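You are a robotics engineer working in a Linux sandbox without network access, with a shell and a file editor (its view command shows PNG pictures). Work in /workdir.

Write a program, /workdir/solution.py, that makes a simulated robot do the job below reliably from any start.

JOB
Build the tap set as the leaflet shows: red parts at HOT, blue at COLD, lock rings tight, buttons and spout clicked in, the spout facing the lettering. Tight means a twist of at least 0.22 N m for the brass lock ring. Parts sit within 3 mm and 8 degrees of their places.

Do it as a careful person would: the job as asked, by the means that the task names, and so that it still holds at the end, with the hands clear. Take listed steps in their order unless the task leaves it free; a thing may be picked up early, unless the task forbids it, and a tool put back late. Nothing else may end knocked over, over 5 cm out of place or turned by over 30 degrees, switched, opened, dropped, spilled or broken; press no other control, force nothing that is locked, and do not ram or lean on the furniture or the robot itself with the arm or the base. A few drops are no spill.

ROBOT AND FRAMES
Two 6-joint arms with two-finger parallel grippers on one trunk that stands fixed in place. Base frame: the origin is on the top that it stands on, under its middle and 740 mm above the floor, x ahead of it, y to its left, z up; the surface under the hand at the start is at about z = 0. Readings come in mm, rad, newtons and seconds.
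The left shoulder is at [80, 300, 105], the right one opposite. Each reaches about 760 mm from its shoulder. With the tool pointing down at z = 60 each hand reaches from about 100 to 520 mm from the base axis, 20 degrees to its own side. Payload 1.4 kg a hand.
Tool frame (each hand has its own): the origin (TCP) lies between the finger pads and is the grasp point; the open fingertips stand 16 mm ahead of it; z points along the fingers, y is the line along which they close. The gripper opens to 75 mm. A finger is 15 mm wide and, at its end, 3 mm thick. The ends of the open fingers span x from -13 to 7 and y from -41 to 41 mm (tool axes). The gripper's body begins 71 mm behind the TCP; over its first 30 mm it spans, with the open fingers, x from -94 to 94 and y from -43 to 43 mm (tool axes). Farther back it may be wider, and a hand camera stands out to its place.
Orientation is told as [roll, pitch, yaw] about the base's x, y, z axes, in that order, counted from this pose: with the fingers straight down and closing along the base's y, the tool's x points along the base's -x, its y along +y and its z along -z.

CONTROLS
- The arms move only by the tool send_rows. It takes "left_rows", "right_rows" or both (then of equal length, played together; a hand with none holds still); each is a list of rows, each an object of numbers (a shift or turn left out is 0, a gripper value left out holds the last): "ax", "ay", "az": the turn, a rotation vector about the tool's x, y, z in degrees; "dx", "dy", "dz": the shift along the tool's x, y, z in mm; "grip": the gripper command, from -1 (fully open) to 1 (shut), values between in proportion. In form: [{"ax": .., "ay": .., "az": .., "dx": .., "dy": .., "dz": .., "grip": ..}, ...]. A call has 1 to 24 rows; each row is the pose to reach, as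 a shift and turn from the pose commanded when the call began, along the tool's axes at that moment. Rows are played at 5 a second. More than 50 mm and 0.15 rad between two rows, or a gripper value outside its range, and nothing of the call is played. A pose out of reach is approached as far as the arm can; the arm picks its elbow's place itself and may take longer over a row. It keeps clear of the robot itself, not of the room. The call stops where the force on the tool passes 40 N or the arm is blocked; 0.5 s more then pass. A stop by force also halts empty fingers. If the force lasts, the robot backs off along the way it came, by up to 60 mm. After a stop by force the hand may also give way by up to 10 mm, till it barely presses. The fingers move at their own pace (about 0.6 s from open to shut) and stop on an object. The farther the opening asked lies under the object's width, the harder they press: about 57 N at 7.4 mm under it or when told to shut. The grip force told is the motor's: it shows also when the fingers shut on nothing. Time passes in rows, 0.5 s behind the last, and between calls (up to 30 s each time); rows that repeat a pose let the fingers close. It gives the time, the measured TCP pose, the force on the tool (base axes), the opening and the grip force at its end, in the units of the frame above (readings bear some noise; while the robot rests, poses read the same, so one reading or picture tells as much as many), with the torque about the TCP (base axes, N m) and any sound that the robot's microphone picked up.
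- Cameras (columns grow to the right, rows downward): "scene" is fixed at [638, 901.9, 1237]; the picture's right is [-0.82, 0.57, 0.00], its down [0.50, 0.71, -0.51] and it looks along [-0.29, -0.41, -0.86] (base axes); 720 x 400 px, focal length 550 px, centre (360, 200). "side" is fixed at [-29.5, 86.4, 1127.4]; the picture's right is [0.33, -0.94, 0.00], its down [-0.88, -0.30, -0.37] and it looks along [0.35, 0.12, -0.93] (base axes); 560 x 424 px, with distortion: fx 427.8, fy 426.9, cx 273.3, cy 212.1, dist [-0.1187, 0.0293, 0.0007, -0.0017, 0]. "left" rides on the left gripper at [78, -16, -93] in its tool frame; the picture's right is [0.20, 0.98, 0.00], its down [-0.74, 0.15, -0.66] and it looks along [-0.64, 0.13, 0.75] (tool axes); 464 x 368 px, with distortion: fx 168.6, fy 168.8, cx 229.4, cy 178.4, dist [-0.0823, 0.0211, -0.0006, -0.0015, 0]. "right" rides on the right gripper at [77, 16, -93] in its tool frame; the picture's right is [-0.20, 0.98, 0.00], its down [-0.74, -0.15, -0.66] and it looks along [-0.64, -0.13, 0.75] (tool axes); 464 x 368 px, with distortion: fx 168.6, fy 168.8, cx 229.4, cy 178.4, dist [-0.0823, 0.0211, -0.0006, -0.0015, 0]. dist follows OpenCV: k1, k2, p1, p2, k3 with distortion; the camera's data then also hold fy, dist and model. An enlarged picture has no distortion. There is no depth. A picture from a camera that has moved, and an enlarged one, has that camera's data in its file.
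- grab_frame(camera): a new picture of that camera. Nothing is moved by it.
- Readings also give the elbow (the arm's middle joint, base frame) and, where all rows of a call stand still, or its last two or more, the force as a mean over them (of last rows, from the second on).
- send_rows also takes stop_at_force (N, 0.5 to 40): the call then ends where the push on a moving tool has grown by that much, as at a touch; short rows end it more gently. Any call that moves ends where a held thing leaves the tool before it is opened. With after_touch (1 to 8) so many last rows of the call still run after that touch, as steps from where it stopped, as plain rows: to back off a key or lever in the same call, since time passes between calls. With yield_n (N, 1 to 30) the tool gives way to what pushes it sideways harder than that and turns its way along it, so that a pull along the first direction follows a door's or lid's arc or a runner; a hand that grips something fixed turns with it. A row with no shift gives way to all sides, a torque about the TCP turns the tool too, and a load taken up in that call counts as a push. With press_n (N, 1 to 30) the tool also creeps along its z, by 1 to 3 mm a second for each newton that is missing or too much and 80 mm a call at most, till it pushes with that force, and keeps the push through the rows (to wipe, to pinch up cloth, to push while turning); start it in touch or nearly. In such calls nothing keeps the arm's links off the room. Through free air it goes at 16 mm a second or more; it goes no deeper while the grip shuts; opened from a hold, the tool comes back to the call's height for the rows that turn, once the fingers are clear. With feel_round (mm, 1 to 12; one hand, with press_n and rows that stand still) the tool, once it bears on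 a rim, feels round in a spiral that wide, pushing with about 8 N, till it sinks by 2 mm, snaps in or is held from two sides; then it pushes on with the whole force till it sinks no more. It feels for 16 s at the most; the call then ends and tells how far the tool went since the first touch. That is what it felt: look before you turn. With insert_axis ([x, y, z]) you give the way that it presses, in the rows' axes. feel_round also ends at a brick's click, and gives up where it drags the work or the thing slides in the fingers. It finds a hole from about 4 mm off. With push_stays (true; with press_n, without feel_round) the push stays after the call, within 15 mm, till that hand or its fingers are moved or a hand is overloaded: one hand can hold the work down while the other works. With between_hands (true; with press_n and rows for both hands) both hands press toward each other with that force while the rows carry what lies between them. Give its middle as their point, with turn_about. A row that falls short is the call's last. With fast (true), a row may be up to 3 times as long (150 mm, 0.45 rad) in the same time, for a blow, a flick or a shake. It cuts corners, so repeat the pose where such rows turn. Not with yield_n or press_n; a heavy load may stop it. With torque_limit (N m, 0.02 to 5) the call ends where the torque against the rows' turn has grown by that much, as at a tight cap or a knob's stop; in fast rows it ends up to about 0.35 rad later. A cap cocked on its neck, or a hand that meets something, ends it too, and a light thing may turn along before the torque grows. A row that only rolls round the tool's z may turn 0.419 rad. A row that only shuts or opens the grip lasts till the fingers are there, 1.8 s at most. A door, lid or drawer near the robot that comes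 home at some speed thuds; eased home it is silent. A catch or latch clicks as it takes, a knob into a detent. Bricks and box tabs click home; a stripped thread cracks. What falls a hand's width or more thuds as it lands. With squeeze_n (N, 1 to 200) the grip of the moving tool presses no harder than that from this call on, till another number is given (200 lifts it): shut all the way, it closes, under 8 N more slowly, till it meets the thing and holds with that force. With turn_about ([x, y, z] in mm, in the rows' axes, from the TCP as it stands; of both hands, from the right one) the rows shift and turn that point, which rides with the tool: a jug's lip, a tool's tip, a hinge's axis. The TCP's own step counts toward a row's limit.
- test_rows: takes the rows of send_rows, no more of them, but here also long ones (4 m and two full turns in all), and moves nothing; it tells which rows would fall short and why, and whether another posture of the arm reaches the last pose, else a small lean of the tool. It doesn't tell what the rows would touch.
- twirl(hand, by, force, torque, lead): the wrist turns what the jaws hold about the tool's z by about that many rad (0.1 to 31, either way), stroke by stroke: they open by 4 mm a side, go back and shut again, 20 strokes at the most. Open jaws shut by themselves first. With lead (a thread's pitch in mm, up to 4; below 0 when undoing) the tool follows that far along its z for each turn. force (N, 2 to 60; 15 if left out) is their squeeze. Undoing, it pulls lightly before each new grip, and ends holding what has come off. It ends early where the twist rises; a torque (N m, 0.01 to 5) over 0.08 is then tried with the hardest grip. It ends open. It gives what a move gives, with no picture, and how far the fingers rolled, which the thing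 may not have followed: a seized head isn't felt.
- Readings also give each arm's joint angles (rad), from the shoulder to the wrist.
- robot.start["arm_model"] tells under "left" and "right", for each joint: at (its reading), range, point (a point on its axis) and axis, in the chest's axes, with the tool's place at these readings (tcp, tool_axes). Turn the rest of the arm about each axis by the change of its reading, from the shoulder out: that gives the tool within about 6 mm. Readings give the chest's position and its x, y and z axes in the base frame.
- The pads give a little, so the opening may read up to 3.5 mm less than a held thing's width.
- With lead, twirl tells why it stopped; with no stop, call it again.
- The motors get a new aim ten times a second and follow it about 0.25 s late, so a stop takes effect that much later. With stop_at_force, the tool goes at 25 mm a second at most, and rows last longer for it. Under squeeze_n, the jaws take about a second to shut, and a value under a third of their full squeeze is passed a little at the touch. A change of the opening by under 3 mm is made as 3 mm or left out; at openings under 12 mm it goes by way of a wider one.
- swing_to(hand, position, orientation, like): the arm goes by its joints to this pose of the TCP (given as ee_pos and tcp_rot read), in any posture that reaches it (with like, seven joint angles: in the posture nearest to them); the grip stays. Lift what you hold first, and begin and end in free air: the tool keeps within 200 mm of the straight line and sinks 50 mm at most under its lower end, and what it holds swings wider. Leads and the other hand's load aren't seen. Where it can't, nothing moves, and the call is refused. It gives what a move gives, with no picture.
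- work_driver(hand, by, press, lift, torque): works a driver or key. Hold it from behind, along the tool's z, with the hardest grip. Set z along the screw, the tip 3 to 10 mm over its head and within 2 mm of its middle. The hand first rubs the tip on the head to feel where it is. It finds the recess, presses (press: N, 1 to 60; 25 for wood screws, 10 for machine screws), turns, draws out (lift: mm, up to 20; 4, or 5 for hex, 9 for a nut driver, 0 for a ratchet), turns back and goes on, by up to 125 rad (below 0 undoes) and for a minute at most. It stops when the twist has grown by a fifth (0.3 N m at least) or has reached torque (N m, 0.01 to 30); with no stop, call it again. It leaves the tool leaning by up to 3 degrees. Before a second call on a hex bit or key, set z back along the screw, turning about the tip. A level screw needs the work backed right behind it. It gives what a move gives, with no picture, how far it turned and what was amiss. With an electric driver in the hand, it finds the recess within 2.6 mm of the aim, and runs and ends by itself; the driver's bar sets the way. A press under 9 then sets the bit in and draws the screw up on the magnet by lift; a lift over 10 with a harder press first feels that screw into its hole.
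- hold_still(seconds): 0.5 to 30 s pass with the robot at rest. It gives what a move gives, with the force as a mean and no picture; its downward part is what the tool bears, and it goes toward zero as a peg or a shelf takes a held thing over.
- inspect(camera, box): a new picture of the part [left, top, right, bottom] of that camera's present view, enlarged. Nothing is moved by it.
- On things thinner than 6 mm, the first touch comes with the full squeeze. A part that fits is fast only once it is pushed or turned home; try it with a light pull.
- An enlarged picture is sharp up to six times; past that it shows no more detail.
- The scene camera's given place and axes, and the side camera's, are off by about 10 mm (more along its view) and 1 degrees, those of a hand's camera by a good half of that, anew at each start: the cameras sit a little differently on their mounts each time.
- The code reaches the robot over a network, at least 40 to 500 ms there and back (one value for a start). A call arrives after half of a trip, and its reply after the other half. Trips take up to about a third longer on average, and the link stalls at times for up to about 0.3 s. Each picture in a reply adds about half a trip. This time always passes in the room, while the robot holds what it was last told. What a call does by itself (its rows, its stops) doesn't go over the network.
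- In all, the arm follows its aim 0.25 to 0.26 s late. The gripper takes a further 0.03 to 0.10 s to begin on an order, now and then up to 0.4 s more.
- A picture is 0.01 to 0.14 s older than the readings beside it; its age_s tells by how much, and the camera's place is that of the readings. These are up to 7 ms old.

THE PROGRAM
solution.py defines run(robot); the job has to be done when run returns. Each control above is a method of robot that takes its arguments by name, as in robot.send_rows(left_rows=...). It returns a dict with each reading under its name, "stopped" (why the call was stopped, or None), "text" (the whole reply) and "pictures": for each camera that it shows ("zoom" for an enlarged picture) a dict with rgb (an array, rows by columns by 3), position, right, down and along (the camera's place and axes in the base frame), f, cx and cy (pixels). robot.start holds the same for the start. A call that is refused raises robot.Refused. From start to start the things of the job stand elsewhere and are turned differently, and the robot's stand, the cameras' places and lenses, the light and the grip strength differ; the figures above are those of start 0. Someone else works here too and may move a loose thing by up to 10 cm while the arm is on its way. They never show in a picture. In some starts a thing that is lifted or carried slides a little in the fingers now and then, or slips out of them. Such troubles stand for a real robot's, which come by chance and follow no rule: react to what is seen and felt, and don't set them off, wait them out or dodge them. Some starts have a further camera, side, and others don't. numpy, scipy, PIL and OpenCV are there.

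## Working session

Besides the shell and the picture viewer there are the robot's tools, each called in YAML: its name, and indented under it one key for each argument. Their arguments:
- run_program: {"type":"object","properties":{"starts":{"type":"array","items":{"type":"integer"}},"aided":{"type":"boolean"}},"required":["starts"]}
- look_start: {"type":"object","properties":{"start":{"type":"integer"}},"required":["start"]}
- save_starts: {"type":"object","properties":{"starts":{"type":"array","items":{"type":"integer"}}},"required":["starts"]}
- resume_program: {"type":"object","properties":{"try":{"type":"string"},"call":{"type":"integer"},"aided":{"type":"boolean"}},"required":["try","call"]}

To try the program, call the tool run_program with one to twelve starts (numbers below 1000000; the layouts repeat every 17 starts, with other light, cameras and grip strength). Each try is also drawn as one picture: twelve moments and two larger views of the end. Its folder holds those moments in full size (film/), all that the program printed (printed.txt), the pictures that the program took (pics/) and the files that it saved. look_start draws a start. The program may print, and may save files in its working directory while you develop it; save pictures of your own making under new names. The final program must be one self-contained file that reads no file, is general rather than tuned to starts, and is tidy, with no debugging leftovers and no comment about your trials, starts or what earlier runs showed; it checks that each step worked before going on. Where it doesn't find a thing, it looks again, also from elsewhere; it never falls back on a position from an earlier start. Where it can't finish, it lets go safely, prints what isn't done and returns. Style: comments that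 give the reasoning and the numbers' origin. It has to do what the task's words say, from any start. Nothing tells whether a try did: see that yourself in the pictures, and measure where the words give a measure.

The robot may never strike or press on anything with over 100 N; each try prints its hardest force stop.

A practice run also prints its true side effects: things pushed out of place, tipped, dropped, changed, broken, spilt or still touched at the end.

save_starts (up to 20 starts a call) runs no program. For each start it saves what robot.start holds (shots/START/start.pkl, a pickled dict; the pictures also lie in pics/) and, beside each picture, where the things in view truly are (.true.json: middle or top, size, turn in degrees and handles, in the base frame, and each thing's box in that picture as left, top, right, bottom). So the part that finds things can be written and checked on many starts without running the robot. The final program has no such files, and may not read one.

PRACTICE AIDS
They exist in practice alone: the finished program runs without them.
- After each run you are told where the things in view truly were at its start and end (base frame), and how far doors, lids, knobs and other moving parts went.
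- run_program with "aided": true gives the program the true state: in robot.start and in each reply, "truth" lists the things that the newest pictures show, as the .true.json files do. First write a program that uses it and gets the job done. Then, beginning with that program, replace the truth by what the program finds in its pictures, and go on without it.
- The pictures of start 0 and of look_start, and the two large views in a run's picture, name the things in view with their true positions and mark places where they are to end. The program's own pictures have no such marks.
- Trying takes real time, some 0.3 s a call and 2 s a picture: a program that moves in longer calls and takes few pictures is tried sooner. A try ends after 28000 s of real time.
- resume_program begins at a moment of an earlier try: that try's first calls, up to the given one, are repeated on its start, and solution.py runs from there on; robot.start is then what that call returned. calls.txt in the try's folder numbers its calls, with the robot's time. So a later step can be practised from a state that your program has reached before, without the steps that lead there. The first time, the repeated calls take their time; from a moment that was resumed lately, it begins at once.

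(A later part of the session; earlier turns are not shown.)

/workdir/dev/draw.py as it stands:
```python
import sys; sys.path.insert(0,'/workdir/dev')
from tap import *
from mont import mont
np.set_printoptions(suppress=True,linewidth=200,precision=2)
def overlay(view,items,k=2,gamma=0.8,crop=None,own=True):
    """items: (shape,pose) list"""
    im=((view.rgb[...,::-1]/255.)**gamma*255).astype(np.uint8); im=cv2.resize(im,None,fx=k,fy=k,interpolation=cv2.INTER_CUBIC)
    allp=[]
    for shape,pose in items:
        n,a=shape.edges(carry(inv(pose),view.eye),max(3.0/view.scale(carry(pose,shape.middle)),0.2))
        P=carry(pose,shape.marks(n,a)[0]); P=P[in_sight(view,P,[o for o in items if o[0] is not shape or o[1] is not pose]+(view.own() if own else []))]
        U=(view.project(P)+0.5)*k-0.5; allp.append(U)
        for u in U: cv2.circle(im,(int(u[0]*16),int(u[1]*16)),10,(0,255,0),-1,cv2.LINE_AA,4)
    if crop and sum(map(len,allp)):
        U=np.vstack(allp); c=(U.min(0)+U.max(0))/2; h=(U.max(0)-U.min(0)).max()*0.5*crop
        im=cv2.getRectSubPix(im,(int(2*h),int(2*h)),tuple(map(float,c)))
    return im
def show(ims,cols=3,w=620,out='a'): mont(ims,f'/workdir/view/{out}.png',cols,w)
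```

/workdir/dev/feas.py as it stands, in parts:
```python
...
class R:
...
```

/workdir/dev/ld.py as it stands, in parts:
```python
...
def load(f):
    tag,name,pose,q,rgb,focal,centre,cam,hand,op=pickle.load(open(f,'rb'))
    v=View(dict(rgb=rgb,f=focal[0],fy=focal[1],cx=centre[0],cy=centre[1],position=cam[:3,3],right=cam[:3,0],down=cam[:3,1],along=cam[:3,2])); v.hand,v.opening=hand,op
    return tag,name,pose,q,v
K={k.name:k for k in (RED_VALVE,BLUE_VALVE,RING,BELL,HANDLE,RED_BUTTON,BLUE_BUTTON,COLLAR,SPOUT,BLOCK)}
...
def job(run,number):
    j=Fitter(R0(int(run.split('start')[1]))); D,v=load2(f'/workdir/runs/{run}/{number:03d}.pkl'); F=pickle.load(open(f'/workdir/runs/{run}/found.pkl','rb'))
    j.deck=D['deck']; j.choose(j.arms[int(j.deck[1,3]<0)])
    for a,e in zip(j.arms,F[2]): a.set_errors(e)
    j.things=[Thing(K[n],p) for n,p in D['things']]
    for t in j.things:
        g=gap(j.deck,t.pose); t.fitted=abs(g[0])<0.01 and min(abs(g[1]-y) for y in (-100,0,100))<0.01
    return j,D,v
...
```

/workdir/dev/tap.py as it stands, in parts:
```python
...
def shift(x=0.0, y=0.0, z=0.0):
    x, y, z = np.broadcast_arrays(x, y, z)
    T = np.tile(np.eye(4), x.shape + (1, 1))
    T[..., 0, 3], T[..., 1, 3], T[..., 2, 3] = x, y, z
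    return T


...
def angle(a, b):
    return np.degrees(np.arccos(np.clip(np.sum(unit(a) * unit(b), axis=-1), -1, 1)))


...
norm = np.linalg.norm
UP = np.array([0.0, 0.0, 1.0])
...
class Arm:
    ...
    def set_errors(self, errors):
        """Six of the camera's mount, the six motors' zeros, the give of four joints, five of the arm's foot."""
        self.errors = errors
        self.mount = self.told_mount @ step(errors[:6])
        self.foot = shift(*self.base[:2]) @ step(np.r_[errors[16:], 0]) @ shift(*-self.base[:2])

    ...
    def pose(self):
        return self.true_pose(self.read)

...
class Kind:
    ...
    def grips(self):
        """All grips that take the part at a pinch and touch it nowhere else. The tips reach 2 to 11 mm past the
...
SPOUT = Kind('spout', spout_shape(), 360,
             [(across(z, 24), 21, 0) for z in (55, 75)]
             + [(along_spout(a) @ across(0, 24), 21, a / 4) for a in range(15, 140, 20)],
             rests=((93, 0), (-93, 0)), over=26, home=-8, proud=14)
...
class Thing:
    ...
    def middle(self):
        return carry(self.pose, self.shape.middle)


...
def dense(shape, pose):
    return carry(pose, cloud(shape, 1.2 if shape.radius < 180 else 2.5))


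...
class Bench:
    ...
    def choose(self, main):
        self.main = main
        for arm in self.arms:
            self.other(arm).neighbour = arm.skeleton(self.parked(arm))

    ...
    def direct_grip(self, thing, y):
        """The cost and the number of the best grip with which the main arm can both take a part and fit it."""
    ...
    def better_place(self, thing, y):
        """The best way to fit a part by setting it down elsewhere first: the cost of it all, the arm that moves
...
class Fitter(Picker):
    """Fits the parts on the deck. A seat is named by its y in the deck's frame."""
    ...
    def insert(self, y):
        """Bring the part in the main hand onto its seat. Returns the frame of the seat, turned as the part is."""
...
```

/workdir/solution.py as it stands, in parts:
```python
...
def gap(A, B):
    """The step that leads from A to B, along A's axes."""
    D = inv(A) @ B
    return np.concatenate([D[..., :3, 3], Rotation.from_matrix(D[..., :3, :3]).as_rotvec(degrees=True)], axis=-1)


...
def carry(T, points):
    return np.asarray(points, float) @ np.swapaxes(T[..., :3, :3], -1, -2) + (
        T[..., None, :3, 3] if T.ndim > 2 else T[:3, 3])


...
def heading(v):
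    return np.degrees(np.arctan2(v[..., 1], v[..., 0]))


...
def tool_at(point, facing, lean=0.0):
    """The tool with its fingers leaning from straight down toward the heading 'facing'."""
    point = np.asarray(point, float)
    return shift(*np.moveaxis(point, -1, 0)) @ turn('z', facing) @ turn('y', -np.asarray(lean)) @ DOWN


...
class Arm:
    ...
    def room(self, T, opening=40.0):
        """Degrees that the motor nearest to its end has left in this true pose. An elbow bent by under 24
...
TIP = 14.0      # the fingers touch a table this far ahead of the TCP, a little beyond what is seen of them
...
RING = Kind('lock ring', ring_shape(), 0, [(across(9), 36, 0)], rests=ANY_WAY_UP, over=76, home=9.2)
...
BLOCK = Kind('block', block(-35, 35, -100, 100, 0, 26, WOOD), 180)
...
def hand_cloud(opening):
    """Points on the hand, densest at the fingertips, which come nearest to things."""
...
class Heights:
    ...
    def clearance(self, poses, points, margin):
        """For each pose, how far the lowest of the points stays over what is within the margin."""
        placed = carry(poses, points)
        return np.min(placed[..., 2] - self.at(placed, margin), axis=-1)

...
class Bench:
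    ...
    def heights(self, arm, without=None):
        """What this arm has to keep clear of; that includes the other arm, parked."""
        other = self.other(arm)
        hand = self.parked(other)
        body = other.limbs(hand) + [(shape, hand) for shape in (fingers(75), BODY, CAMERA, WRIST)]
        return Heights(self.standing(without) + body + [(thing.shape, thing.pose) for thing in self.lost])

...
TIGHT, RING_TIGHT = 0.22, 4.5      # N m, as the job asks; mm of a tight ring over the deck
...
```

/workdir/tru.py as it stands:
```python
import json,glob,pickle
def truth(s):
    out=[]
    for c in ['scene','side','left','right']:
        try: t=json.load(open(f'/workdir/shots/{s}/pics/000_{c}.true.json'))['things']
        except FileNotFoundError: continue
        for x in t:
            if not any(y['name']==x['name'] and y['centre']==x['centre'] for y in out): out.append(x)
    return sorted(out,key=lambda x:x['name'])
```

run_program:
  starts: [2000,2001,2002,2003,2004,2005,2006,2007,2008,2009]

```text
start 2000: the program ran to its end; ended at 1219 s after 782 calls; force stops 0; side effects: none; picture: runs/055_start2000/film.png
truly, at the start (base frame, mm): red valve middle [133.0, -234.0, 38.0], turned -38.0 degrees; silver bell cover middle [183.0, -586.0, 19.0], turned -167.0 degrees; gold cross handle middle [502.0, -705.0, 11.0], turned 87.0 degrees; blue valve middle [191.0, -16.0, 38.0], turned -179.0 degrees; silver bell cover middle [522.0, -559.0, 19.0], turned 139.0 degrees; gold cross handle middle [135.0, -414.0, 11.0], turned 25.0 degrees; gold spout collar middle [205.0, 70.0, 7.0], turned -13.0 degrees; brass lock ring middle [111.0, 47.0, 8.0], turned 85.0 degrees; red button middle [175.0, -174.0, 6.0], turned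 10.0 degrees; brass lock ring middle [356.0, 40.0, 8.0], turned 118.0 degrees; silver spout middle [441.0, -70.0, 27.0], turned 10.0 degrees; tap set leaflet middle [623.0, -239.0, 133.0], turned -90.0 degrees; valve block middle [356.0, -66.0, 13.0], turned -95.0 degrees
truly, at the end (base frame, mm): red valve middle [339.0, -200.0, 86.0], turned 180.0 degrees; silver bell cover middle [339.0, -401.0, 75.0], turned -162.0 degrees; gold cross handle middle [339.0, -400.0, 105.0], turned 90.0 degrees; blue valve middle [339.0, -400.0, 86.0], turned 90.0 degrees; silver bell cover middle [339.0, -200.0, 75.0], turned -176.0 degrees; gold cross handle middle [339.0, -200.0, 105.0], turned 0.0 degrees; gold spout collar middle [339.0, -300.0, 63.0], turned -88.0 degrees; brass lock ring middle [339.0, -400.0, 69.0], turned -38.0 degrees; red button middle [339.0, -200.0, 122.0], turned 39.0 degrees; brass lock ring middle [339.0, -200.0, 69.0], turned 71.0 degrees; blue button middle [339.0, -400.0, 122.0], turned -100.0 degrees; silver spout middle [302.0, -300.0, 116.0], turned -90.0 degrees
The tap set is built.

start 2001: the program ran to its end; ended at 1593 s after 855 calls; force stops 0; side effects: none; picture: runs/055_start2001/film.png
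truly, at the start (base frame, mm): red valve middle [312.0, 143.0, 38.0], turned -12.0 degrees; silver bell cover middle [295.0, -435.0, 19.0], turned -76.0 degrees; gold cross handle middle [411.0, -645.0, 11.0], turned 105.0 degrees; blue valve middle [184.0, -67.0, 38.0], turned 91.0 degrees; silver bell cover middle [450.0, -219.0, 19.0], turned -100.0 degrees; gold cross handle middle [315.0, -560.0, 11.0], turned 59.0 degrees; gold spout collar middle [163.0, 66.0, 7.0], turned -89.0 degrees; brass lock ring middle [180.0, 238.0, 8.0], turned 177.0 degrees; red button middle [185.0, -18.0, 6.0], turned 175.0 degrees; brass lock ring middle [413.0, 236.0, 8.0], turned -59.0 degrees; blue button middle [235.0, -171.0, 6.0], turned -6.0 degrees; silver spout middle [454.0, 78.0, 14.0], turned 164.0 degrees; tap set leaflet middle [631.0, -249.0, 133.0], turned -81.0 degrees; valve block middle [342.0, 69.0, 13.0], turned -92.0 degrees
truly, at the end (base frame, mm): red valve middle [338.0, -100.0, 86.0], turned -91.0 degrees; silver bell cover middle [339.0, -300.0, 75.0], turned -92.0 degrees; gold cross handle middle [339.0, -300.0, 105.0], turned 180.0 degrees; blue valve middle [339.0, -300.0, 86.0], turned 0.0 degrees; silver bell cover middle [339.0, -100.0, 75.0], turned -79.0 degrees; gold cross handle middle [339.0, -100.0, 105.0], turned 90.0 degrees; gold spout collar middle [340.0, -200.0, 63.0], turned -141.0 degrees; red button middle [338.0, -100.0, 122.0], turned 156.0 degrees; brass lock ring middle [339.0, -300.0, 69.0], turned -39.0 degrees; blue button middle [339.0, -300.0, 122.0], turned -104.0 degrees; silver spout middle [302.0, -200.0, 116.0], turned -90.0 degrees; valve block middle [342.0, 69.0, 13.0], turned -92.0 degrees
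lock ring: the right arm stopped: stopped in row 5 (right hand): the held thing left the tool; the commanded pose is now the measured one
The tap set is built.

start 2002: the program ran to its end; ended at 1648 s after 979 calls; force stops 0; side effects: none; picture: runs/055_start2002/film.png
truly, at the start (base frame, mm): red valve middle [252.0, -196.0, 38.0], turned -142.0 degrees; silver bell cover middle [429.0, -255.0, 19.0], turned -170.0 degrees; gold cross handle middle [243.0, -426.0, 11.0], turned -42.0 degrees; blue valve middle [378.0, 250.0, 38.0], turned -126.0 degrees; silver bell cover middle [421.0, -375.0, 19.0], turned 64.0 degrees; gold cross handle middle [349.0, -466.0, 11.0], turned 0.0 degrees; gold spout collar middle [495.0, 198.0, 7.0], turned -22.0 degrees; brass lock ring middle [128.0, 216.0, 8.0], turned 3.0 degrees; red button middle [245.0, -71.0, 6.0], turned -99.0 degrees; brass lock ring middle [316.0, 182.0, 8.0], turned 125.0 degrees; blue button middle [175.0, -232.0, 6.0], turned 136.0 degrees; silver spout middle [473.0, 93.0, 14.0], turned 95.0 degrees; tap set leaflet middle [624.0, -237.0, 133.0], turned -83.0 degrees; valve block middle [343.0, 61.0, 13.0], turned -89.0 degrees
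truly, at the end (base frame, mm): red valve middle [339.0, -100.0, 86.0], turned -180.0 degrees; silver bell cover middle [339.0, -100.0, 75.0], turned -130.0 degrees; gold cross handle middle [339.0, -100.0, 105.0], turned 0.0 degrees; blue valve middle [339.0, -300.0, 86.0], turned 0.0 degrees; silver bell cover middle [339.0, -300.0, 75.0], turned 116.0 degrees; gold cross handle middle [339.0, -300.0, 105.0], turned 0.0 degrees; gold spout collar middle [340.0, -199.0, 63.0], turned 23.0 degrees; brass lock ring middle [339.0, -300.0, 69.0], turned -138.0 degrees; red button middle [339.0, -100.0, 122.0], turned -91.0 degrees; brass lock ring middle [339.0, -100.0, 69.0], turned -71.0 degrees; blue button middle [339.0, -300.0, 122.0], turned -163.0 degrees; silver spout middle [302.0, -200.0, 116.0], turned -90.0 degrees; valve block middle [343.0, 61.0, 13.0], turned -89.0 degrees
blue valve: the right arm stopped: stopped in row 4 (right hand): the held thing left the tool; the commanded pose is now the measured one
blue valve: the blue valve is not where it was
The tap set is built.

start 2003: the program ran to its end; ended at 1510 s after 875 calls; force stops 0; side effects: none; picture: runs/055_start2003/film.png
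truly, at the start (base frame, mm): red valve middle [395.0, 135.0, 38.0], turned 14.0 degrees; silver bell cover middle [147.0, -241.0, 19.0], turned -5.0 degrees; gold cross handle middle [372.0, -517.0, 11.0], turned -38.0 degrees; blue valve middle [227.0, 195.0, 38.0], turned 139.0 degrees; silver bell cover middle [476.0, -424.0, 19.0], turned 40.0 degrees; gold cross handle middle [176.0, -457.0, 11.0], turned 90.0 degrees; gold spout collar middle [464.0, 167.0, 7.0], turned -94.0 degrees; brass lock ring middle [208.0, 269.0, 8.0], turned -139.0 degrees; red button middle [153.0, -20.0, 6.0], turned -17.0 degrees; brass lock ring middle [371.0, 217.0, 8.0], turned 81.0 degrees; blue button middle [223.0, -181.0, 6.0], turned -76.0 degrees; silver spout middle [425.0, 47.0, 18.0], turned -49.0 degrees; valve block middle [313.0, 75.0, 13.0], turned -83.0 degrees; tap set leaflet middle [594.0, -107.0, 133.0], turned -95.0 degrees
truly, at the end (base frame, mm): red valve middle [339.0, -100.0, 86.0], turned 0.0 degrees; silver bell cover middle [339.0, -100.0, 75.0], turned -59.0 degrees; gold cross handle middle [339.0, -300.0, 105.0], turned 0.0 degrees; silver bell cover middle [338.0, -301.0, 75.0], turned 56.0 degrees; gold cross handle middle [339.0, -100.0, 105.0], turned 180.0 degrees; gold spout collar middle [340.0, -199.0, 63.0], turned 120.0 degrees; brass lock ring middle [339.0, -300.0, 69.0], turned 115.0 degrees; red button middle [339.0, -100.0, 122.0], turned -55.0 degrees; brass lock ring middle [339.0, -100.0, 69.0], turned 51.0 degrees; blue button middle [339.0, -300.0, 122.0], turned -157.0 degrees; silver spout middle [302.0, -200.0, 116.0], turned -90.0 degrees; valve block middle [313.0, 75.0, 13.0], turned -83.0 degrees
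The tap set is built.

start 2004: the program ran to its end; ended at 473 s after 342 calls; force stops 0; side effects: none; picture: runs/055_start2004/film.png
truly, at the start (base frame, mm): red valve middle [218.0, 205.0, 38.0], turned 20.0 degrees; silver bell cover middle [217.0, -433.0, 19.0], turned 169.0 degrees; gold cross handle middle [87.0, -626.0, 11.0], turned -61.0 degrees; blue valve middle [9.0, -122.0, 38.0], turned 21.0 degrees; silver bell cover middle [244.0, -559.0, 19.0], turned 166.0 degrees; gold cross handle middle [322.0, -260.0, 11.0], turned -133.0 degrees; gold spout collar middle [378.0, 91.0, 7.0], turned 115.0 degrees; brass lock ring middle [-19.0, 207.0, 8.0], turned 46.0 degrees; red button middle [122.0, -127.0, 6.0], turned 16.0 degrees; brass lock ring middle [162.0, 180.0, 8.0], turned 62.0 degrees; blue button middle [159.0, -238.0, 6.0], turned 140.0 degrees; silver spout middle [262.0, -9.0, 72.0], turned -2.0 degrees; tap set leaflet middle [517.0, -198.0, 133.0], turned -95.0 degrees; valve block middle [199.0, 33.0, 13.0], turned -92.0 degrees
truly, at the end (base frame, mm): red valve middle [239.0, -100.0, 86.0], turned -90.0 degrees; silver bell cover middle [217.0, -433.0, 19.0], turned 169.0 degrees; gold cross handle middle [87.0, -626.0, 11.0], turned -61.0 degrees; blue valve middle [239.0, -300.0, 86.0], turned 0.0 degrees; silver bell cover middle [244.0, -559.0, 19.0], turned 166.0 degrees; gold cross handle middle [322.0, -260.0, 11.0], turned -133.0 degrees; gold spout collar middle [378.0, 91.0, 7.0], turned 115.0 degrees; brass lock ring middle [-19.0, 207.0, 8.0], turned 46.0 degrees; red button middle [122.0, -127.0, 6.0], turned 16.0 degrees; brass lock ring middle [239.0, -100.0, 73.0], turned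 12.0 degrees; blue button middle [159.0, -238.0, 6.0], turned 140.0 degrees; silver spout middle [262.0, -9.0, 72.0], turned -2.0 degrees; valve block middle [199.0, 33.0, 13.0], turned -92.0 degrees
lock ring: there is no room to turn the lock ring
lock ring: there is no room to turn the lock ring
lock ring: there is no room to turn the lock ring
lock ring: there is no room to turn the lock ring
lock ring: there is no room to turn the lock ring
lock ring: there is no room to turn the lock ring
lock ring: there is no room to turn the lock ring
lock ring: there is no room to turn the lock ring
Not done: the lock ring is not fitted, nor is any part that comes after it.

start 2005: the program ran to its end; ended at 1299 s after 804 calls; force stops 0; side effects: none; picture: runs/055_start2005/film.png
truly, at the start (base frame, mm): red valve middle [632.0, 137.0, 38.0], turned 134.0 degrees; silver bell cover middle [156.0, -335.0, 19.0], turned 68.0 degrees; gold cross handle middle [200.0, -475.0, 11.0], turned -52.0 degrees; blue valve middle [141.0, 116.0, 38.0], turned 99.0 degrees; silver bell cover middle [292.0, -465.0, 19.0], turned 84.0 degrees; gold cross handle middle [81.0, -505.0, 11.0], turned 101.0 degrees; gold spout collar middle [423.0, 270.0, 7.0], turned 98.0 degrees; brass lock ring middle [218.0, 176.0, 8.0], turned 116.0 degrees; red button middle [227.0, -204.0, 6.0], turned 14.0 degrees; brass lock ring middle [329.0, 199.0, 8.0], turned 5.0 degrees; blue button middle [235.0, -332.0, 6.0], turned 19.0 degrees; silver spout middle [421.0, 99.0, 14.0], turned 124.0 degrees; tap set leaflet middle [568.0, -285.0, 133.0], turned -83.0 degrees; valve block middle [344.0, 55.0, 13.0], turned -90.0 degrees
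truly, at the end (base frame, mm): red valve middle [339.0, -100.0, 86.0], turned 0.0 degrees; silver bell cover middle [338.0, -100.0, 75.0], turned 51.0 degrees; gold cross handle middle [338.0, -100.0, 105.0], turned 0.0 degrees; blue valve middle [338.0, -300.0, 86.0], turned 0.0 degrees; silver bell cover middle [339.0, -301.0, 75.0], turned 113.0 degrees; gold cross handle middle [339.0, -300.0, 105.0], turned 180.0 degrees; gold spout collar middle [340.0, -200.0, 63.0], turned -81.0 degrees; brass lock ring middle [339.0, -300.0, 69.0], turned 7.0 degrees; red button middle [339.0, -100.0, 122.0], turned -32.0 degrees; brass lock ring middle [339.0, -100.0, 69.0], turned -38.0 degrees; blue button middle [338.0, -300.0, 122.0], turned 106.0 degrees; silver spout middle [302.0, -200.0, 116.0], turned -90.0 degrees; valve block middle [344.0, 55.0, 13.0], turned -90.0 degrees
The tap set is built.

start 2006: the program ran to its end; ended at 1229 s after 764 calls; force stops 0; side effects: none; picture: runs/055_start2006/film.png
truly, at the start (base frame, mm): red valve middle [408.0, 296.0, 38.0], turned -75.0 degrees; silver bell cover middle [196.0, 299.0, 19.0], turned 8.0 degrees; gold cross handle middle [221.0, -167.0, 11.0], turned -112.0 degrees; blue valve middle [121.0, 463.0, 38.0], turned 43.0 degrees; silver bell cover middle [314.0, -90.0, 19.0], turned 147.0 degrees; gold cross handle middle [223.0, -69.0, 11.0], turned -10.0 degrees; gold spout collar middle [613.0, 480.0, 7.0], turned 3.0 degrees; brass lock ring middle [361.0, 613.0, 8.0], turned 37.0 degrees; red button middle [118.0, 378.0, 6.0], turned 78.0 degrees; brass lock ring middle [233.0, 543.0, 8.0], turned -80.0 degrees; blue button middle [121.0, 122.0, 6.0], turned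 -175.0 degrees; silver spout middle [406.0, 413.0, 14.0], turned 96.0 degrees; valve block middle [294.0, 455.0, 13.0], turned -90.0 degrees; tap set leaflet middle [560.0, 102.0, 133.0], turned -88.0 degrees
truly, at the end (base frame, mm): red valve middle [289.0, 300.0, 86.0], turned -90.0 degrees; silver bell cover middle [290.0, 300.0, 75.0], turned -13.0 degrees; gold cross handle middle [289.0, 100.0, 105.0], turned 1.0 degrees; blue valve middle [289.0, 100.0, 86.0], turned -1.0 degrees; silver bell cover middle [289.0, 100.0, 75.0], turned 162.0 degrees; gold cross handle middle [289.0, 301.0, 105.0], turned 90.0 degrees; gold spout collar middle [289.0, 200.0, 63.0], turned -34.0 degrees; brass lock ring middle [289.0, 100.0, 69.0], turned -72.0 degrees; red button middle [289.0, 300.0, 122.0], turned 179.0 degrees; brass lock ring middle [289.0, 300.0, 69.0], turned -149.0 degrees; blue button middle [289.0, 100.0, 122.0], turned -64.0 degrees; silver spout middle [252.0, 200.0, 116.0], turned -90.0 degrees; valve block middle [294.0, 455.0, 13.0], turned -90.0 degrees
The tap set is built.

start 2007: the program ran to its end; ended at 1300 s after 818 calls; force stops 0; side effects: none; picture: runs/055_start2007/film.png
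truly, at the start (base frame, mm): red valve middle [265.0, -119.0, 38.0], turned 97.0 degrees; silver bell cover middle [320.0, -497.0, 19.0], turned -30.0 degrees; gold cross handle middle [148.0, -547.0, 11.0], turned -168.0 degrees; blue valve middle [149.0, -157.0, 38.0], turned 38.0 degrees; silver bell cover middle [231.0, -293.0, 19.0], turned -81.0 degrees; gold cross handle middle [492.0, -636.0, 11.0], turned 34.0 degrees; gold spout collar middle [514.0, 209.0, 7.0], turned 43.0 degrees; brass lock ring middle [249.0, 191.0, 8.0], turned -28.0 degrees; red button middle [267.0, -191.0, 6.0], turned 16.0 degrees; brass lock ring middle [377.0, 182.0, 8.0], turned 83.0 degrees; blue button middle [194.0, -221.0, 6.0], turned 89.0 degrees; silver spout middle [497.0, 65.0, 14.0], turned 90.0 degrees; tap set leaflet middle [618.0, -321.0, 133.0], turned -93.0 degrees; valve block middle [344.0, 55.0, 13.0], turned -90.0 degrees
truly, at the end (base frame, mm): red valve middle [339.0, -100.0, 86.0], turned 90.0 degrees; silver bell cover middle [339.0, -301.0, 75.0], turned -56.0 degrees; gold cross handle middle [339.0, -100.0, 105.0], turned -90.0 degrees; blue valve middle [339.0, -300.0, 86.0], turned 0.0 degrees; silver bell cover middle [339.0, -101.0, 75.0], turned -41.0 degrees; gold cross handle middle [339.0, -300.0, 105.0], turned 90.0 degrees; gold spout collar middle [339.0, -200.0, 63.0], turned -115.0 degrees; brass lock ring middle [339.0, -300.0, 69.0], turned -136.0 degrees; brass lock ring middle [339.0, -100.0, 69.0], turned 53.0 degrees; blue button middle [339.0, -300.0, 122.0], turned 89.0 degrees; silver spout middle [302.0, -200.0, 116.0], turned -90.0 degrees; valve block middle [344.0, 55.0, 13.0], turned -90.0 degrees
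The tap set is built.

start 2008: the program ran to its end; ended at 1249 s after 783 calls; force stops 0; side effects: none; picture: runs/055_start2008/film.png
truly, at the start (base frame, mm): red valve middle [414.0, -231.0, 38.0], turned 102.0 degrees; silver bell cover middle [412.0, -366.0, 19.0], turned 167.0 degrees; gold cross handle middle [357.0, -628.0, 11.0], turned -65.0 degrees; blue valve middle [547.0, -23.0, 38.0], turned 53.0 degrees; silver bell cover middle [209.0, -473.0, 19.0], turned -22.0 degrees; gold cross handle middle [325.0, -510.0, 11.0], turned 129.0 degrees; gold spout collar middle [439.0, 106.0, 7.0], turned 33.0 degrees; brass lock ring middle [158.0, 73.0, 8.0], turned 178.0 degrees; red button middle [121.0, -145.0, 6.0], turned -156.0 degrees; brass lock ring middle [329.0, 184.0, 8.0], turned -18.0 degrees; blue button middle [182.0, -374.0, 6.0], turned 32.0 degrees; silver spout middle [348.0, -60.0, 25.0], turned -60.0 degrees; valve block middle [252.0, -11.0, 13.0], turned -86.0 degrees; tap set leaflet middle [591.0, -320.0, 133.0], turned -91.0 degrees
truly, at the end (base frame, mm): red valve middle [339.0, -200.0, 86.0], turned 89.0 degrees; silver bell cover middle [339.0, -201.0, 75.0], turned 90.0 degrees; gold cross handle middle [339.0, -401.0, 105.0], turned 0.0 degrees; blue valve middle [339.0, -401.0, 86.0], turned -2.0 degrees; silver bell cover middle [339.0, -401.0, 75.0], turned 12.0 degrees; gold cross handle middle [339.0, -200.0, 105.0], turned 90.0 degrees; gold spout collar middle [340.0, -300.0, 63.0], turned 4.0 degrees; brass lock ring middle [339.0, -200.0, 69.0], turned 44.0 degrees; red button middle [339.0, -200.0, 122.0], turned -172.0 degrees; brass lock ring middle [339.0, -400.0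, 69.0], turned -168.0 degrees; blue button middle [339.0, -401.0, 122.0], turned 83.0 degrees; silver spout middle [302.0, -300.0, 116.0], turned -90.0 degrees; valve block middle [251.0, -12.0, 13.0], turned -86.0 degrees
lock ring: the right arm stopped: stopped in row 6 (right hand): the held thing left the tool; the commanded pose is now the measured one
The tap set is built.

start 2009: the program ran to its end; ended at 1160 s after 764 calls; force stops 0; side effects: none; picture: runs/055_start2009/film.png
truly, at the start (base frame, mm): red valve middle [406.0, 212.0, 38.0], turned 127.0 degrees; silver bell cover middle [292.0, 0.0, 19.0], turned -34.0 degrees; gold cross handle middle [409.0, -98.0, 11.0], turned -110.0 degrees; blue valve middle [148.0, 221.0, 38.0], turned 67.0 degrees; silver bell cover middle [422.0, 98.0, 19.0], turned 153.0 degrees; gold cross handle middle [232.0, -191.0, 11.0], turned -39.0 degrees; gold spout collar middle [118.0, 492.0, 7.0], turned 169.0 degrees; brass lock ring middle [230.0, 620.0, 8.0], turned -41.0 degrees; red button middle [209.0, 435.0, 6.0], turned 31.0 degrees; brass lock ring middle [361.0, 636.0, 8.0], turned -96.0 degrees; blue button middle [183.0, 266.0, 6.0], turned 34.0 degrees; silver spout middle [362.0, 413.0, 44.0], turned 69.0 degrees; tap set leaflet middle [627.0, 214.0, 133.0], turned -102.0 degrees; valve block middle [344.0, 508.0, 13.0], turned -89.0 degrees
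truly, at the end (base frame, mm): red valve middle [339.0, 350.0, 86.0], turned 90.0 degrees; silver bell cover middle [339.0, 150.0, 75.0], turned -16.0 degrees; gold cross handle middle [339.0, 350.0, 105.0], turned -90.0 degrees; blue valve middle [339.0, 150.0, 86.0], turned 90.0 degrees; silver bell cover middle [339.0, 350.0, 75.0], turned 132.0 degrees; gold cross handle middle [340.0, 150.0, 105.0], turned 0.0 degrees; gold spout collar middle [340.0, 250.0, 63.0], turned 91.0 degrees; brass lock ring middle [339.0, 150.0, 69.0], turned 127.0 degrees; red button middle [339.0, 350.0, 122.0], turned 10.0 degrees; blue button middle [339.0, 150.0, 122.0], turned -25.0 degrees; silver spout middle [302.0, 249.0, 116.0], turned -89.0 degrees; valve block middle [344.0, 508.0, 13.0], turned -89.0 degrees
lock ring: the lock ring is not where it was
The tap set is built.
```

View /workdir/runs/055_start2004/film.png

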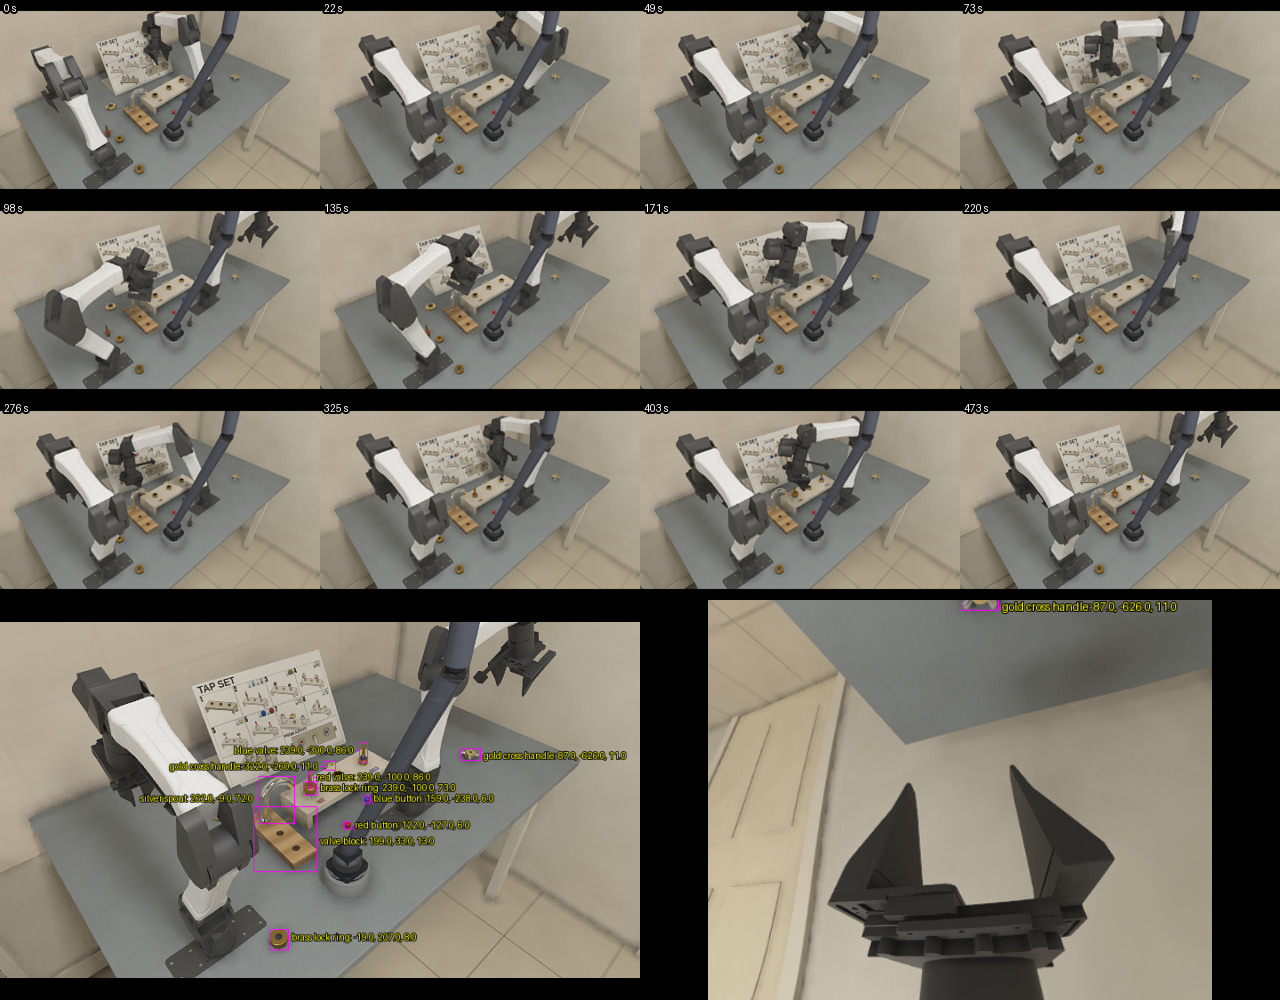

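```bash
cd /workdir; cp solution.py dev/final_055.py; cat dev/full.py; cat dev/devlog.py; sed -n 8,40p dev/ld.py; grep -h "stroke \[" runs/05[234]_start{49,66,83}/log.txt 2>/dev/null
```

```text
import sys; sys.path.insert(0,'/workdir/dev')
from devlog import *
import tap
class J(Dev,Fitter): pass
tap.Fitter=J; tap.PATIENCE=2400
@guarded
def run(robot):
    tap.run(robot); print('END',time.process_time(),file=LOG)
import sys,pickle,time,traceback,copy; sys.path.insert(0,'/workdir/dev')
import draw
from tap import *
KIND={'red valve':RED_VALVE,'blue valve':BLUE_VALVE,'silver bell cover':BELL,'gold cross handle':HANDLE,'gold spout collar':COLLAR,'brass lock ring':RING,'red button':RED_BUTTON,'blue button':BLUE_BUTTON,'silver spout':SPOUT,'valve block':BLOCK,'tap set leaflet':LEAFLET}
LOG=open('log.txt','w',buffering=1)
def fmt(v): return np.array2string(np.array(v,float),precision=2,suppress_small=True,max_line_width=300) if isinstance(v,np.ndarray) or isinstance(v,list) and v and not isinstance(v[0],str) else '%.2f'%v if isinstance(v,(float,np.floating)) else str(v)
def pack(v): return dict(rgb=v.rgb,f=v.focal[0],fy=v.focal[1],cx=v.centre[0],cy=v.centre[1],dist=v.dist,position=v.pose[:3,3],right=v.pose[:3,0],down=v.pose[:3,1],along=v.pose[:3,2],hand=v.hand,opening=v.opening,arm=v.arm.name)
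class Dev:
    n=0
    def log(s,*v): print('%4.0f'%s.link.readings['clock'],*map(fmt,v),file=LOG)
    def note(s,tag,thing,view,fit,*more):
        if tag=='map': return pickle.dump((s.deck,[(t.kind.name,t.pose) for t in s.things],[a.errors for a in s.arms]),open('found.pkl','wb'))
        Dev.n+=1; D=dict(tag=tag,deck=s.deck,things=[(t.kind.name,t.pose) for t in s.things])
        if fit is None:
            D.update(view=pack(thing),more=view if tag=='seed' else view and view[:1]); s.log('#%d'%Dev.n,tag,thing.arm.name,thing.eye.round(),'cpu %.0f'%time.process_time())
        else:
            ref=view.hand@view.arm.held if tag=='held' else thing.pose
            s.log('#%d'%Dev.n,tag,thing.kind.name,fit.quality,*more,fit.pose[:3,3].round() if tag=='try' else gap(ref,fit.pose),*([(inv(view.hand)@fit.pose)[:3,3]] if tag=='held' else []))
            D.update(view=pack(view),name=thing.kind.name,pose=fit.pose,guess=ref,q=fit.quality,more=more)
            cv2.imwrite(f'{Dev.n:03d}_{tag}.jpg',draw.overlay(view,[(thing.shape,fit.pose)],k=1)[::-1,::-1])
        pickle.dump(D,open(f'{Dev.n:03d}.pkl','wb'))
SEEN={}; ARMS=[]
_init=Arm.__init__
def init(self,*a): _init(self,*a); ARMS.append(self)
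Arm.__init__=init
_call=Link.call
def call(self,control,**kw):
    r=_call(self,control,**kw)
    for t in (r.get('truth') or []):
        L=SEEN.setdefault(t['name'],[]); c=np.array(t['centre']); two=t['name'] in ('silver bell cover','gold cross handle','brass lock ring')
        o=min(L,key=lambda o:norm(o[0]-c),default=None)
        if o is None or two and norm(o[0]-c)>30: L.append([c,t['yaw'],t['tilt'],self.readings['clock']]); continue
        if (norm(o[0]-c)>1.8 or abs(t['tilt']-o[2])>3) and not any(a.load and KIND[t['name']] is a.load.kind for a in ARMS) and c[2]<58+80*('leaflet' in t['name'] or 'spout' in t['name']):
            print('%4.0f'%self.readings['clock'],'MOVED',t['name'],o[0],'->',c,'yaw',o[1],t['yaw'],'tilt',t['tilt'],'since %.0f'%o[3],file=LOG)
        o[:]=c,t['yaw'],t['tilt'],self.readings['clock']
    if control=='test_rows' and 'fall short' in r['text']: print('%4.0f'%self.readings['clock'],'REFUSED',sys._getframe(2).f_code.co_name,len(list(kw.values())[0]),r['text'].replace('\n',' ')[:420],file=LOG)
    if control not in ('inspect','grab_frame','test_rows'):
        odd={k:v for k,v in r.items() if (not k.startswith(('left','right','chest','clock','text','pictures','truth','stopped in','hardest','stops so far')) or 'reach' in k) and v is not None}
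        if odd: print('%4.0f'%r.get('clock',0),'>>',control,str(odd)[:400],file=LOG)
    return r
Link.call=call
MOV=open('moves.txt','w',buffering=1)
_play=Arm.play
def play(self,goals,rest=0,**o):
    want=goals[-1]
    try: _play(self,goals,rest,**o)
    finally:
        R=self.link.readings
        print('%4.0f'%R['clock'],self.name[0],sys._getframe(2).f_code.co_name,sys._getframe(3).f_code.co_name,len(goals),'at',fmt(self.pose[:3,3].round(1)),'q',fmt(self.joints(self.read).round()),'cmd-read',fmt(self.joints(want)-self.joints(self.read)),'F',fmt(R[self.name+'_ft_force']),file=MOV)
Arm.play=play
def guarded(f):
    def g(robot):
        try: f(robot)
        except BaseException: traceback.print_exc(file=LOG); print('CRASH')
    return g

class Proxy:
    def __init__(s,robot,n): s.r=robot; s.start=pickle.load(open(f'/workdir/shots/{n}/start.pkl','rb'))
    def __getattr__(s,k): return getattr(s.r,k)
BY={k.name:k for k in KIND.values()}
def resumed(J,robot,run,number,held=None):
    """A job object as it stood at picture 'number' of an earlier run (held: number of the last 'held' picture)."""
    j=J(Proxy(robot,int(run.split('start')[1])))
    D=pickle.load(open(f'/workdir/runs/{run}/{number:03d}.pkl','rb')); F=pickle.load(open(f'/workdir/runs/{run}/found.pkl','rb'))
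    j.link.readings.update(robot.start); j.deck=D['deck']; j.choose(j.arms[int(j.deck[1,3]<0)]); j.hot_side=1
    for a,e in zip(j.arms,F[2]): a.set_errors(e); a.anchor()
    j.things=[Thing(BY[n],p) for n,p in D['things']]
    for t in j.things:
        g=gap(j.deck,t.pose); t.fitted=abs(g[0])<0.01 and min(abs(g[1]-y) for y in (-100,0,100))<0.01 and t.kind is not SPOUT
    if held:
        H=pickle.load(open(f'/workdir/runs/{run}/{held:03d}.pkl','rb')); a=j.arms[H['view']['arm']=='right']
        a.load=[t for t in j.things if t.kind.name==H['name'] and not t.fitted][0]; a.held=inv(H['view']['hand'])@H['pose']
    return j
def tr(j,name='silver spout'):
    r=j.link.call('grab_frame',camera='scene')
    return [(t['centre'],t['yaw'],t['tilt']) for t in r['truth'] if t['name']==name]
K['leaflet']=LEAFLET
def load2(f):
    D=pickle.load(open(f,'rb')); v=View(D['view']); v.hand,v.opening=D['view']['hand'],D['view']['opening']
    D['standing']=[(POLE,np.eye(4)),(FOOT,shift(60,300)),(FOOT,shift(60,-300))]+[(K[n].shape,p) for n,p in D['things']]+[(DECK,D['deck'])]
    return D,v
class R0:
    def __init__(s,n): s.start=pickle.load(open(f'/workdir/shots/{n%17}/start.pkl','rb'))
def job(run,number):
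    j=Fitter(R0(int(run.split('start')[1]))); D,v=load2(f'/workdir/runs/{run}/{number:03d}.pkl'); F=pickle.load(open(f'/workdir/runs/{run}/found.pkl','rb'))
    j.deck=D['deck']; j.choose(j.arms[int(j.deck[1,3]<0)])
    for a,e in zip(j.arms,F[2]): a.set_errors(e)
    j.things=[Thing(K[n],p) for n,p in D['things']]
    for t in j.things:
        g=gap(j.deck,t.pose); t.fitted=abs(g[0])<0.01 and min(abs(g[1]-y) for y in (-100,0,100))<0.01
    return j,D,v
Arm.allows=lambda *a:True
2279 stroke [112.19 -15.81] 4
2554 stroke [ 64.06 -63.94] 4
 548 stroke [  0.41 -63.59] 1
 931 stroke [ 64.18 -63.82] 4
 401 stroke [160.21 128.21] 2
 861 stroke [ 64.73 -63.27] 4
 417 stroke [160.04 128.04] 2
 857 stroke [ 64.03 -63.97] 4
 475 stroke [  0.26 -63.74] 2
 831 stroke [ 64.41 -63.59] 4
```

```bash
cd /workdir; cat > /tmp/t1.py <<'EOF'
import sys; sys.path.insert(0,'/workdir/dev')
from feas import *
for n in (5,9,15):
  fs=[f for f in sorted(glob.glob('/workdir/runs/05*/found.pkl')) if int(f.split('start')[-1].split('/')[0])%17==n]
  for f in fs[-3:]:
    deck,F,E=pickle.load(open(f,'rb'))
    j=Fitter(R(n)); j.deck=deck; j.choose(j.arms[int(deck[1,3]<0)])
    for a,e in zip(j.arms,E): a.set_errors(e)
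    j.things=[Thing(K[m],p) for m,p in F]
    sp=[t for t in j.things if t.kind is SPOUT]
    if not sp: continue
    t=sp[0]; P=dense(t.shape,t.pose); P=P[P[:,2]>90]
    d=[norm(P[:,:2]-(deck@shift(y=y))[:2,3],axis=1).min().round() for y in (100,0,-100)]
    c,g=j.direct_grip(t,0); det,arm,g2,p=j.better_place(t,0)
    print(f.split('/')[3],'deck',deck[:2,3].round(),'spout',t.middle.round(),'top',P[:,2].max().round(),'dist',d,'direct %.0f detour %.0f'%(c,det),arm and ('main' if arm is j.main else 'helper'),p[:3,3].round() if arm else None,
      'lean %.0f -> %.0f'%(angle((t.pose@SPOUT.grips.after[g2])[:3,2],-UP),angle((p@SPOUT.grips.after[g2])[:3,2],-UP)) if arm else '',SPOUT.grips.after[g2][:3,3].round() if arm else '',flush=True)
EOF
python3 /tmp/t1.py; grep -h "stroke \[" runs/05[234]_start*/log.txt | awk '{print $NF}' | sort | uniq -c
```

```text
053_start56 deck [ 340. -300.] spout [360. -80.  70.] top 136.0 dist [np.float64(68.0), np.float64(167.0), np.float64(267.0)] direct 23 detour inf None None  
054_start77 deck [ 340. -201.] spout [408.  -1.  70.] top 136.0 dist [np.float64(81.0), np.float64(162.0), np.float64(256.0)] direct 57 detour inf None None  
053_start49 deck [ 238. -200.] spout [259.  -8.  70.] top 136.0 dist [np.float64(41.0), np.float64(139.0), np.float64(238.0)] direct 21 detour 650 helper [426. 120.  17.] lean 51 -> 41 [ 0.  2. 77.]
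053_start66 deck [ 240. -200.] spout [266. -10.  66.] top 132.0 dist [np.float64(39.0), np.float64(135.0), np.float64(234.0)] direct 18 detour inf None None  
053_start83 deck [ 240. -199.] spout [262.  -6.  68.] top 134.0 dist [np.float64(42.0), np.float64(139.0), np.float64(238.0)] direct 21 detour 472 main [ 422. -709.   17.] lean 49 -> 43 [ 1.  5. 59.]
      1 1
      3 2
     44 4
```

```bash
cd /workdir; cp dev/full.py solution.py; sed -i 's/tap.PATIENCE=2400/tap.PATIENCE=300/' solution.py; cat solution.py
```

```text
import sys; sys.path.insert(0,'/workdir/dev')
from devlog import *
import tap
class J(Dev,Fitter): pass
tap.Fitter=J; tap.PATIENCE=300
@guarded
def run(robot):
    tap.run(robot); print('END',time.process_time(),file=LOG)
```

run_program:
  starts: [2004]
  aided: true

```text
start 2004: the program ran to its end; ended at 424 s after 296 calls; force stops 0; side effects: none; picture: runs/056_start2004/film.png
truly, at the start (base frame, mm): red valve middle [218.0, 205.0, 38.0], turned 20.0 degrees; silver bell cover middle [217.0, -433.0, 19.0], turned 169.0 degrees; gold cross handle middle [87.0, -626.0, 11.0], turned -61.0 degrees; blue valve middle [9.0, -122.0, 38.0], turned 21.0 degrees; silver bell cover middle [244.0, -559.0, 19.0], turned 166.0 degrees; gold cross handle middle [322.0, -260.0, 11.0], turned -133.0 degrees; gold spout collar middle [378.0, 91.0, 7.0], turned 115.0 degrees; brass lock ring middle [-19.0, 207.0, 8.0], turned 46.0 degrees; red button middle [122.0, -127.0, 6.0], turned 16.0 degrees; brass lock ring middle [162.0, 180.0, 8.0], turned 62.0 degrees; blue button middle [159.0, -238.0, 6.0], turned 140.0 degrees; silver spout middle [262.0, -9.0, 72.0], turned -2.0 degrees; tap set leaflet middle [517.0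, -198.0, 133.0], turned -95.0 degrees; valve block middle [199.0, 33.0, 13.0], turned -92.0 degrees
truly, at the end (base frame, mm): red valve middle [238.0, -100.0, 86.0], turned 1.0 degrees; silver bell cover middle [217.0, -433.0, 19.0], turned 169.0 degrees; gold cross handle middle [87.0, -626.0, 11.0], turned -61.0 degrees; blue valve middle [239.0, -300.0, 86.0], turned -1.0 degrees; silver bell cover middle [244.0, -559.0, 19.0], turned 166.0 degrees; gold cross handle middle [322.0, -260.0, 11.0], turned -133.0 degrees; gold spout collar middle [378.0, 91.0, 7.0], turned 115.0 degrees; brass lock ring middle [-19.0, 207.0, 8.0], turned 46.0 degrees; red button middle [122.0, -127.0, 6.0], turned 16.0 degrees; brass lock ring middle [239.0, -100.0, 73.0], turned 10.0 degrees; blue button middle [159.0, -238.0, 6.0], turned 140.0 degrees; silver spout middle [262.0, -9.0, 72.0], turned -2.0 degrees; valve block middle [199.0, 33.0, 13.0], turned -92.0 degrees
lock ring: there is no room to turn the lock ring
Not done: the lock ring is not fitted, nor is any part that comes after it.
```

```bash
cd /workdir; cp dev/final_055.py solution.py; grep -E "spout|standing|block|stroke" runs/056_start2004/log.txt | cut -c1-200; ls runs/056_start2004/*.pkl | tail -3; cat > /tmp/t2.py <<'EOF'
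import sys; sys.path.insert(0,'/workdir/dev')
from ld import *
import glob
run='056_start2004'; n=max(int(f.split('/')[-1][:3]) for f in glob.glob(f'/workdir/runs/{run}/[0-9]*.pkl'))
j,D,v=job(run,n)
t=[t for t in j.things if t.kind is SPOUT][0]; b=[t for t in j.things if t.kind is BLOCK][0]
print(t.middle.round(1),t.pose[:3,3].round(1),dense(t.shape,t.pose)[:,2].max(),angle(t.pose[:3,2],UP),gap(b.pose,t.pose).round(1))
arm,seat=j.main,j.deck@shift(y=100); ring=min([t for t in j.things if t.kind is RING],key=lambda t:norm(t.middle-seat[:3,3]))
facings = heading(seat[:3, 3] - arm.base) + np.arange(112, -113, -8)
tools = tool_at(np.tile(carry(seat, [0, 0, RING.home + 2 + TIP]), (len(facings), 1)), facings)
deepest = shift(z=RING_TIGHT - RING.home) @ tools
H,points=j.heights(arm,ring),hand_cloud(50); bulk=points[points[:,2]<-30]
np.set_printoptions(linewidth=200)
print(facings.round().astype(int)); print(arm.room(deepest).round().astype(int))
for m in (2,6,10,14): print(m,H.clearance(deepest,bulk,m).round().astype(int))
print(H.clearance(deepest,points,2).round().astype(int))
EOF
python3 /tmp/t2.py
```

```text
 146 spout score 0.20
 146 spout score 0.20
 146 spout score 0.29
 163 #33 try block 0.76 0.95 0.93 [194.  34.  -1.]
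 163 FOUND block [194.52  34.2   13.11]
 163 standing 0.47
 163 spout score 0.42
 163 #43 try spout 0.21 0.00 0.98 [-69. 277.  90.]
 163 spout score 0.50
 163 #46 try spout 0.24 0.62 0.75 [316. -26.  20.]
 163 spout score 0.43
 163 #49 try spout 0.18 0.00 0.99 [-65. 257. 108.]
 163 spout score 0.34
 163 spout score 0.44
 163 #54 try spout 0.15 0.84 0.81 [161. 121.  66.]
 163 spout score 0.41
 163 #57 try spout 0.12 0.34 0.92 [ 32. 151.  64.]
 163 spout score 0.42
 163 #59 try spout 0.22 0.00 0.99 [-70. 277.  90.]
 163 spout score 0.31
 189 standing 0.19
 196 standing 0.60
 196 #66 try spout 0.52 0.96 0.98 [253.  27.  -6.]
 196 FOUND spout [257.31 -14.83  72.51]
 410 stroke [160.29 136.29] 0
runs/056_start2004/105.pkl
runs/056_start2004/106.pkl
runs/056_start2004/found.pkl
[257.3 -14.8  72.5] [253.4  20.    5.5] 138.29855857826433 4.0788168358831856 [-11.8 -59.5   5.5   3.4   2.3   2. ]
[160 152 144 136 128 120 112 104  96  88  80  72  64  56  48  40  32  24  16   8   0  -8 -16 -24 -32 -40 -48 -56 -64]
[17 25 26 26 26 26 26 26 26 26 26 26 26 26 26 26 26 26 26 26 26 26 26 26 26 26 26 22 14]
2 [ -2   2  19  20  10   8 -25 -24 -22 -18  -7   3  -6 -18 -21 -24 -26 -21   9  17  23  18  21   0  -3  -5   2  27  51]
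6 [ -8  -5   3  16   7 -21 -27 -27 -24 -22 -14   3 -10 -20 -24 -26 -27 -25 -13  13  17  14   5  -8  -9 -10  -5   2  30]
10 [-11 -10  -4  12   5 -26 -29 -28 -27 -24 -19  -7 -15 -23 -27 -28 -29 -27 -21  -5  12  10  -6 -12 -14 -13 -10  -5   3]
14 [-15 -13  -9  -1 -21 -29 -30 -29 -28 -27 -23 -14 -20 -26 -28 -30 -30 -28 -25 -16   9  -5 -12 -18 -18 -17 -13  -9  -2]
[ -6   2   7   7 -20 -23 -26 -24 -22 -18  -7   3  -6 -18 -21 -24 -26 -25 -23 -23 -22   7   7   0  -4  -5  -2   7   7]
```

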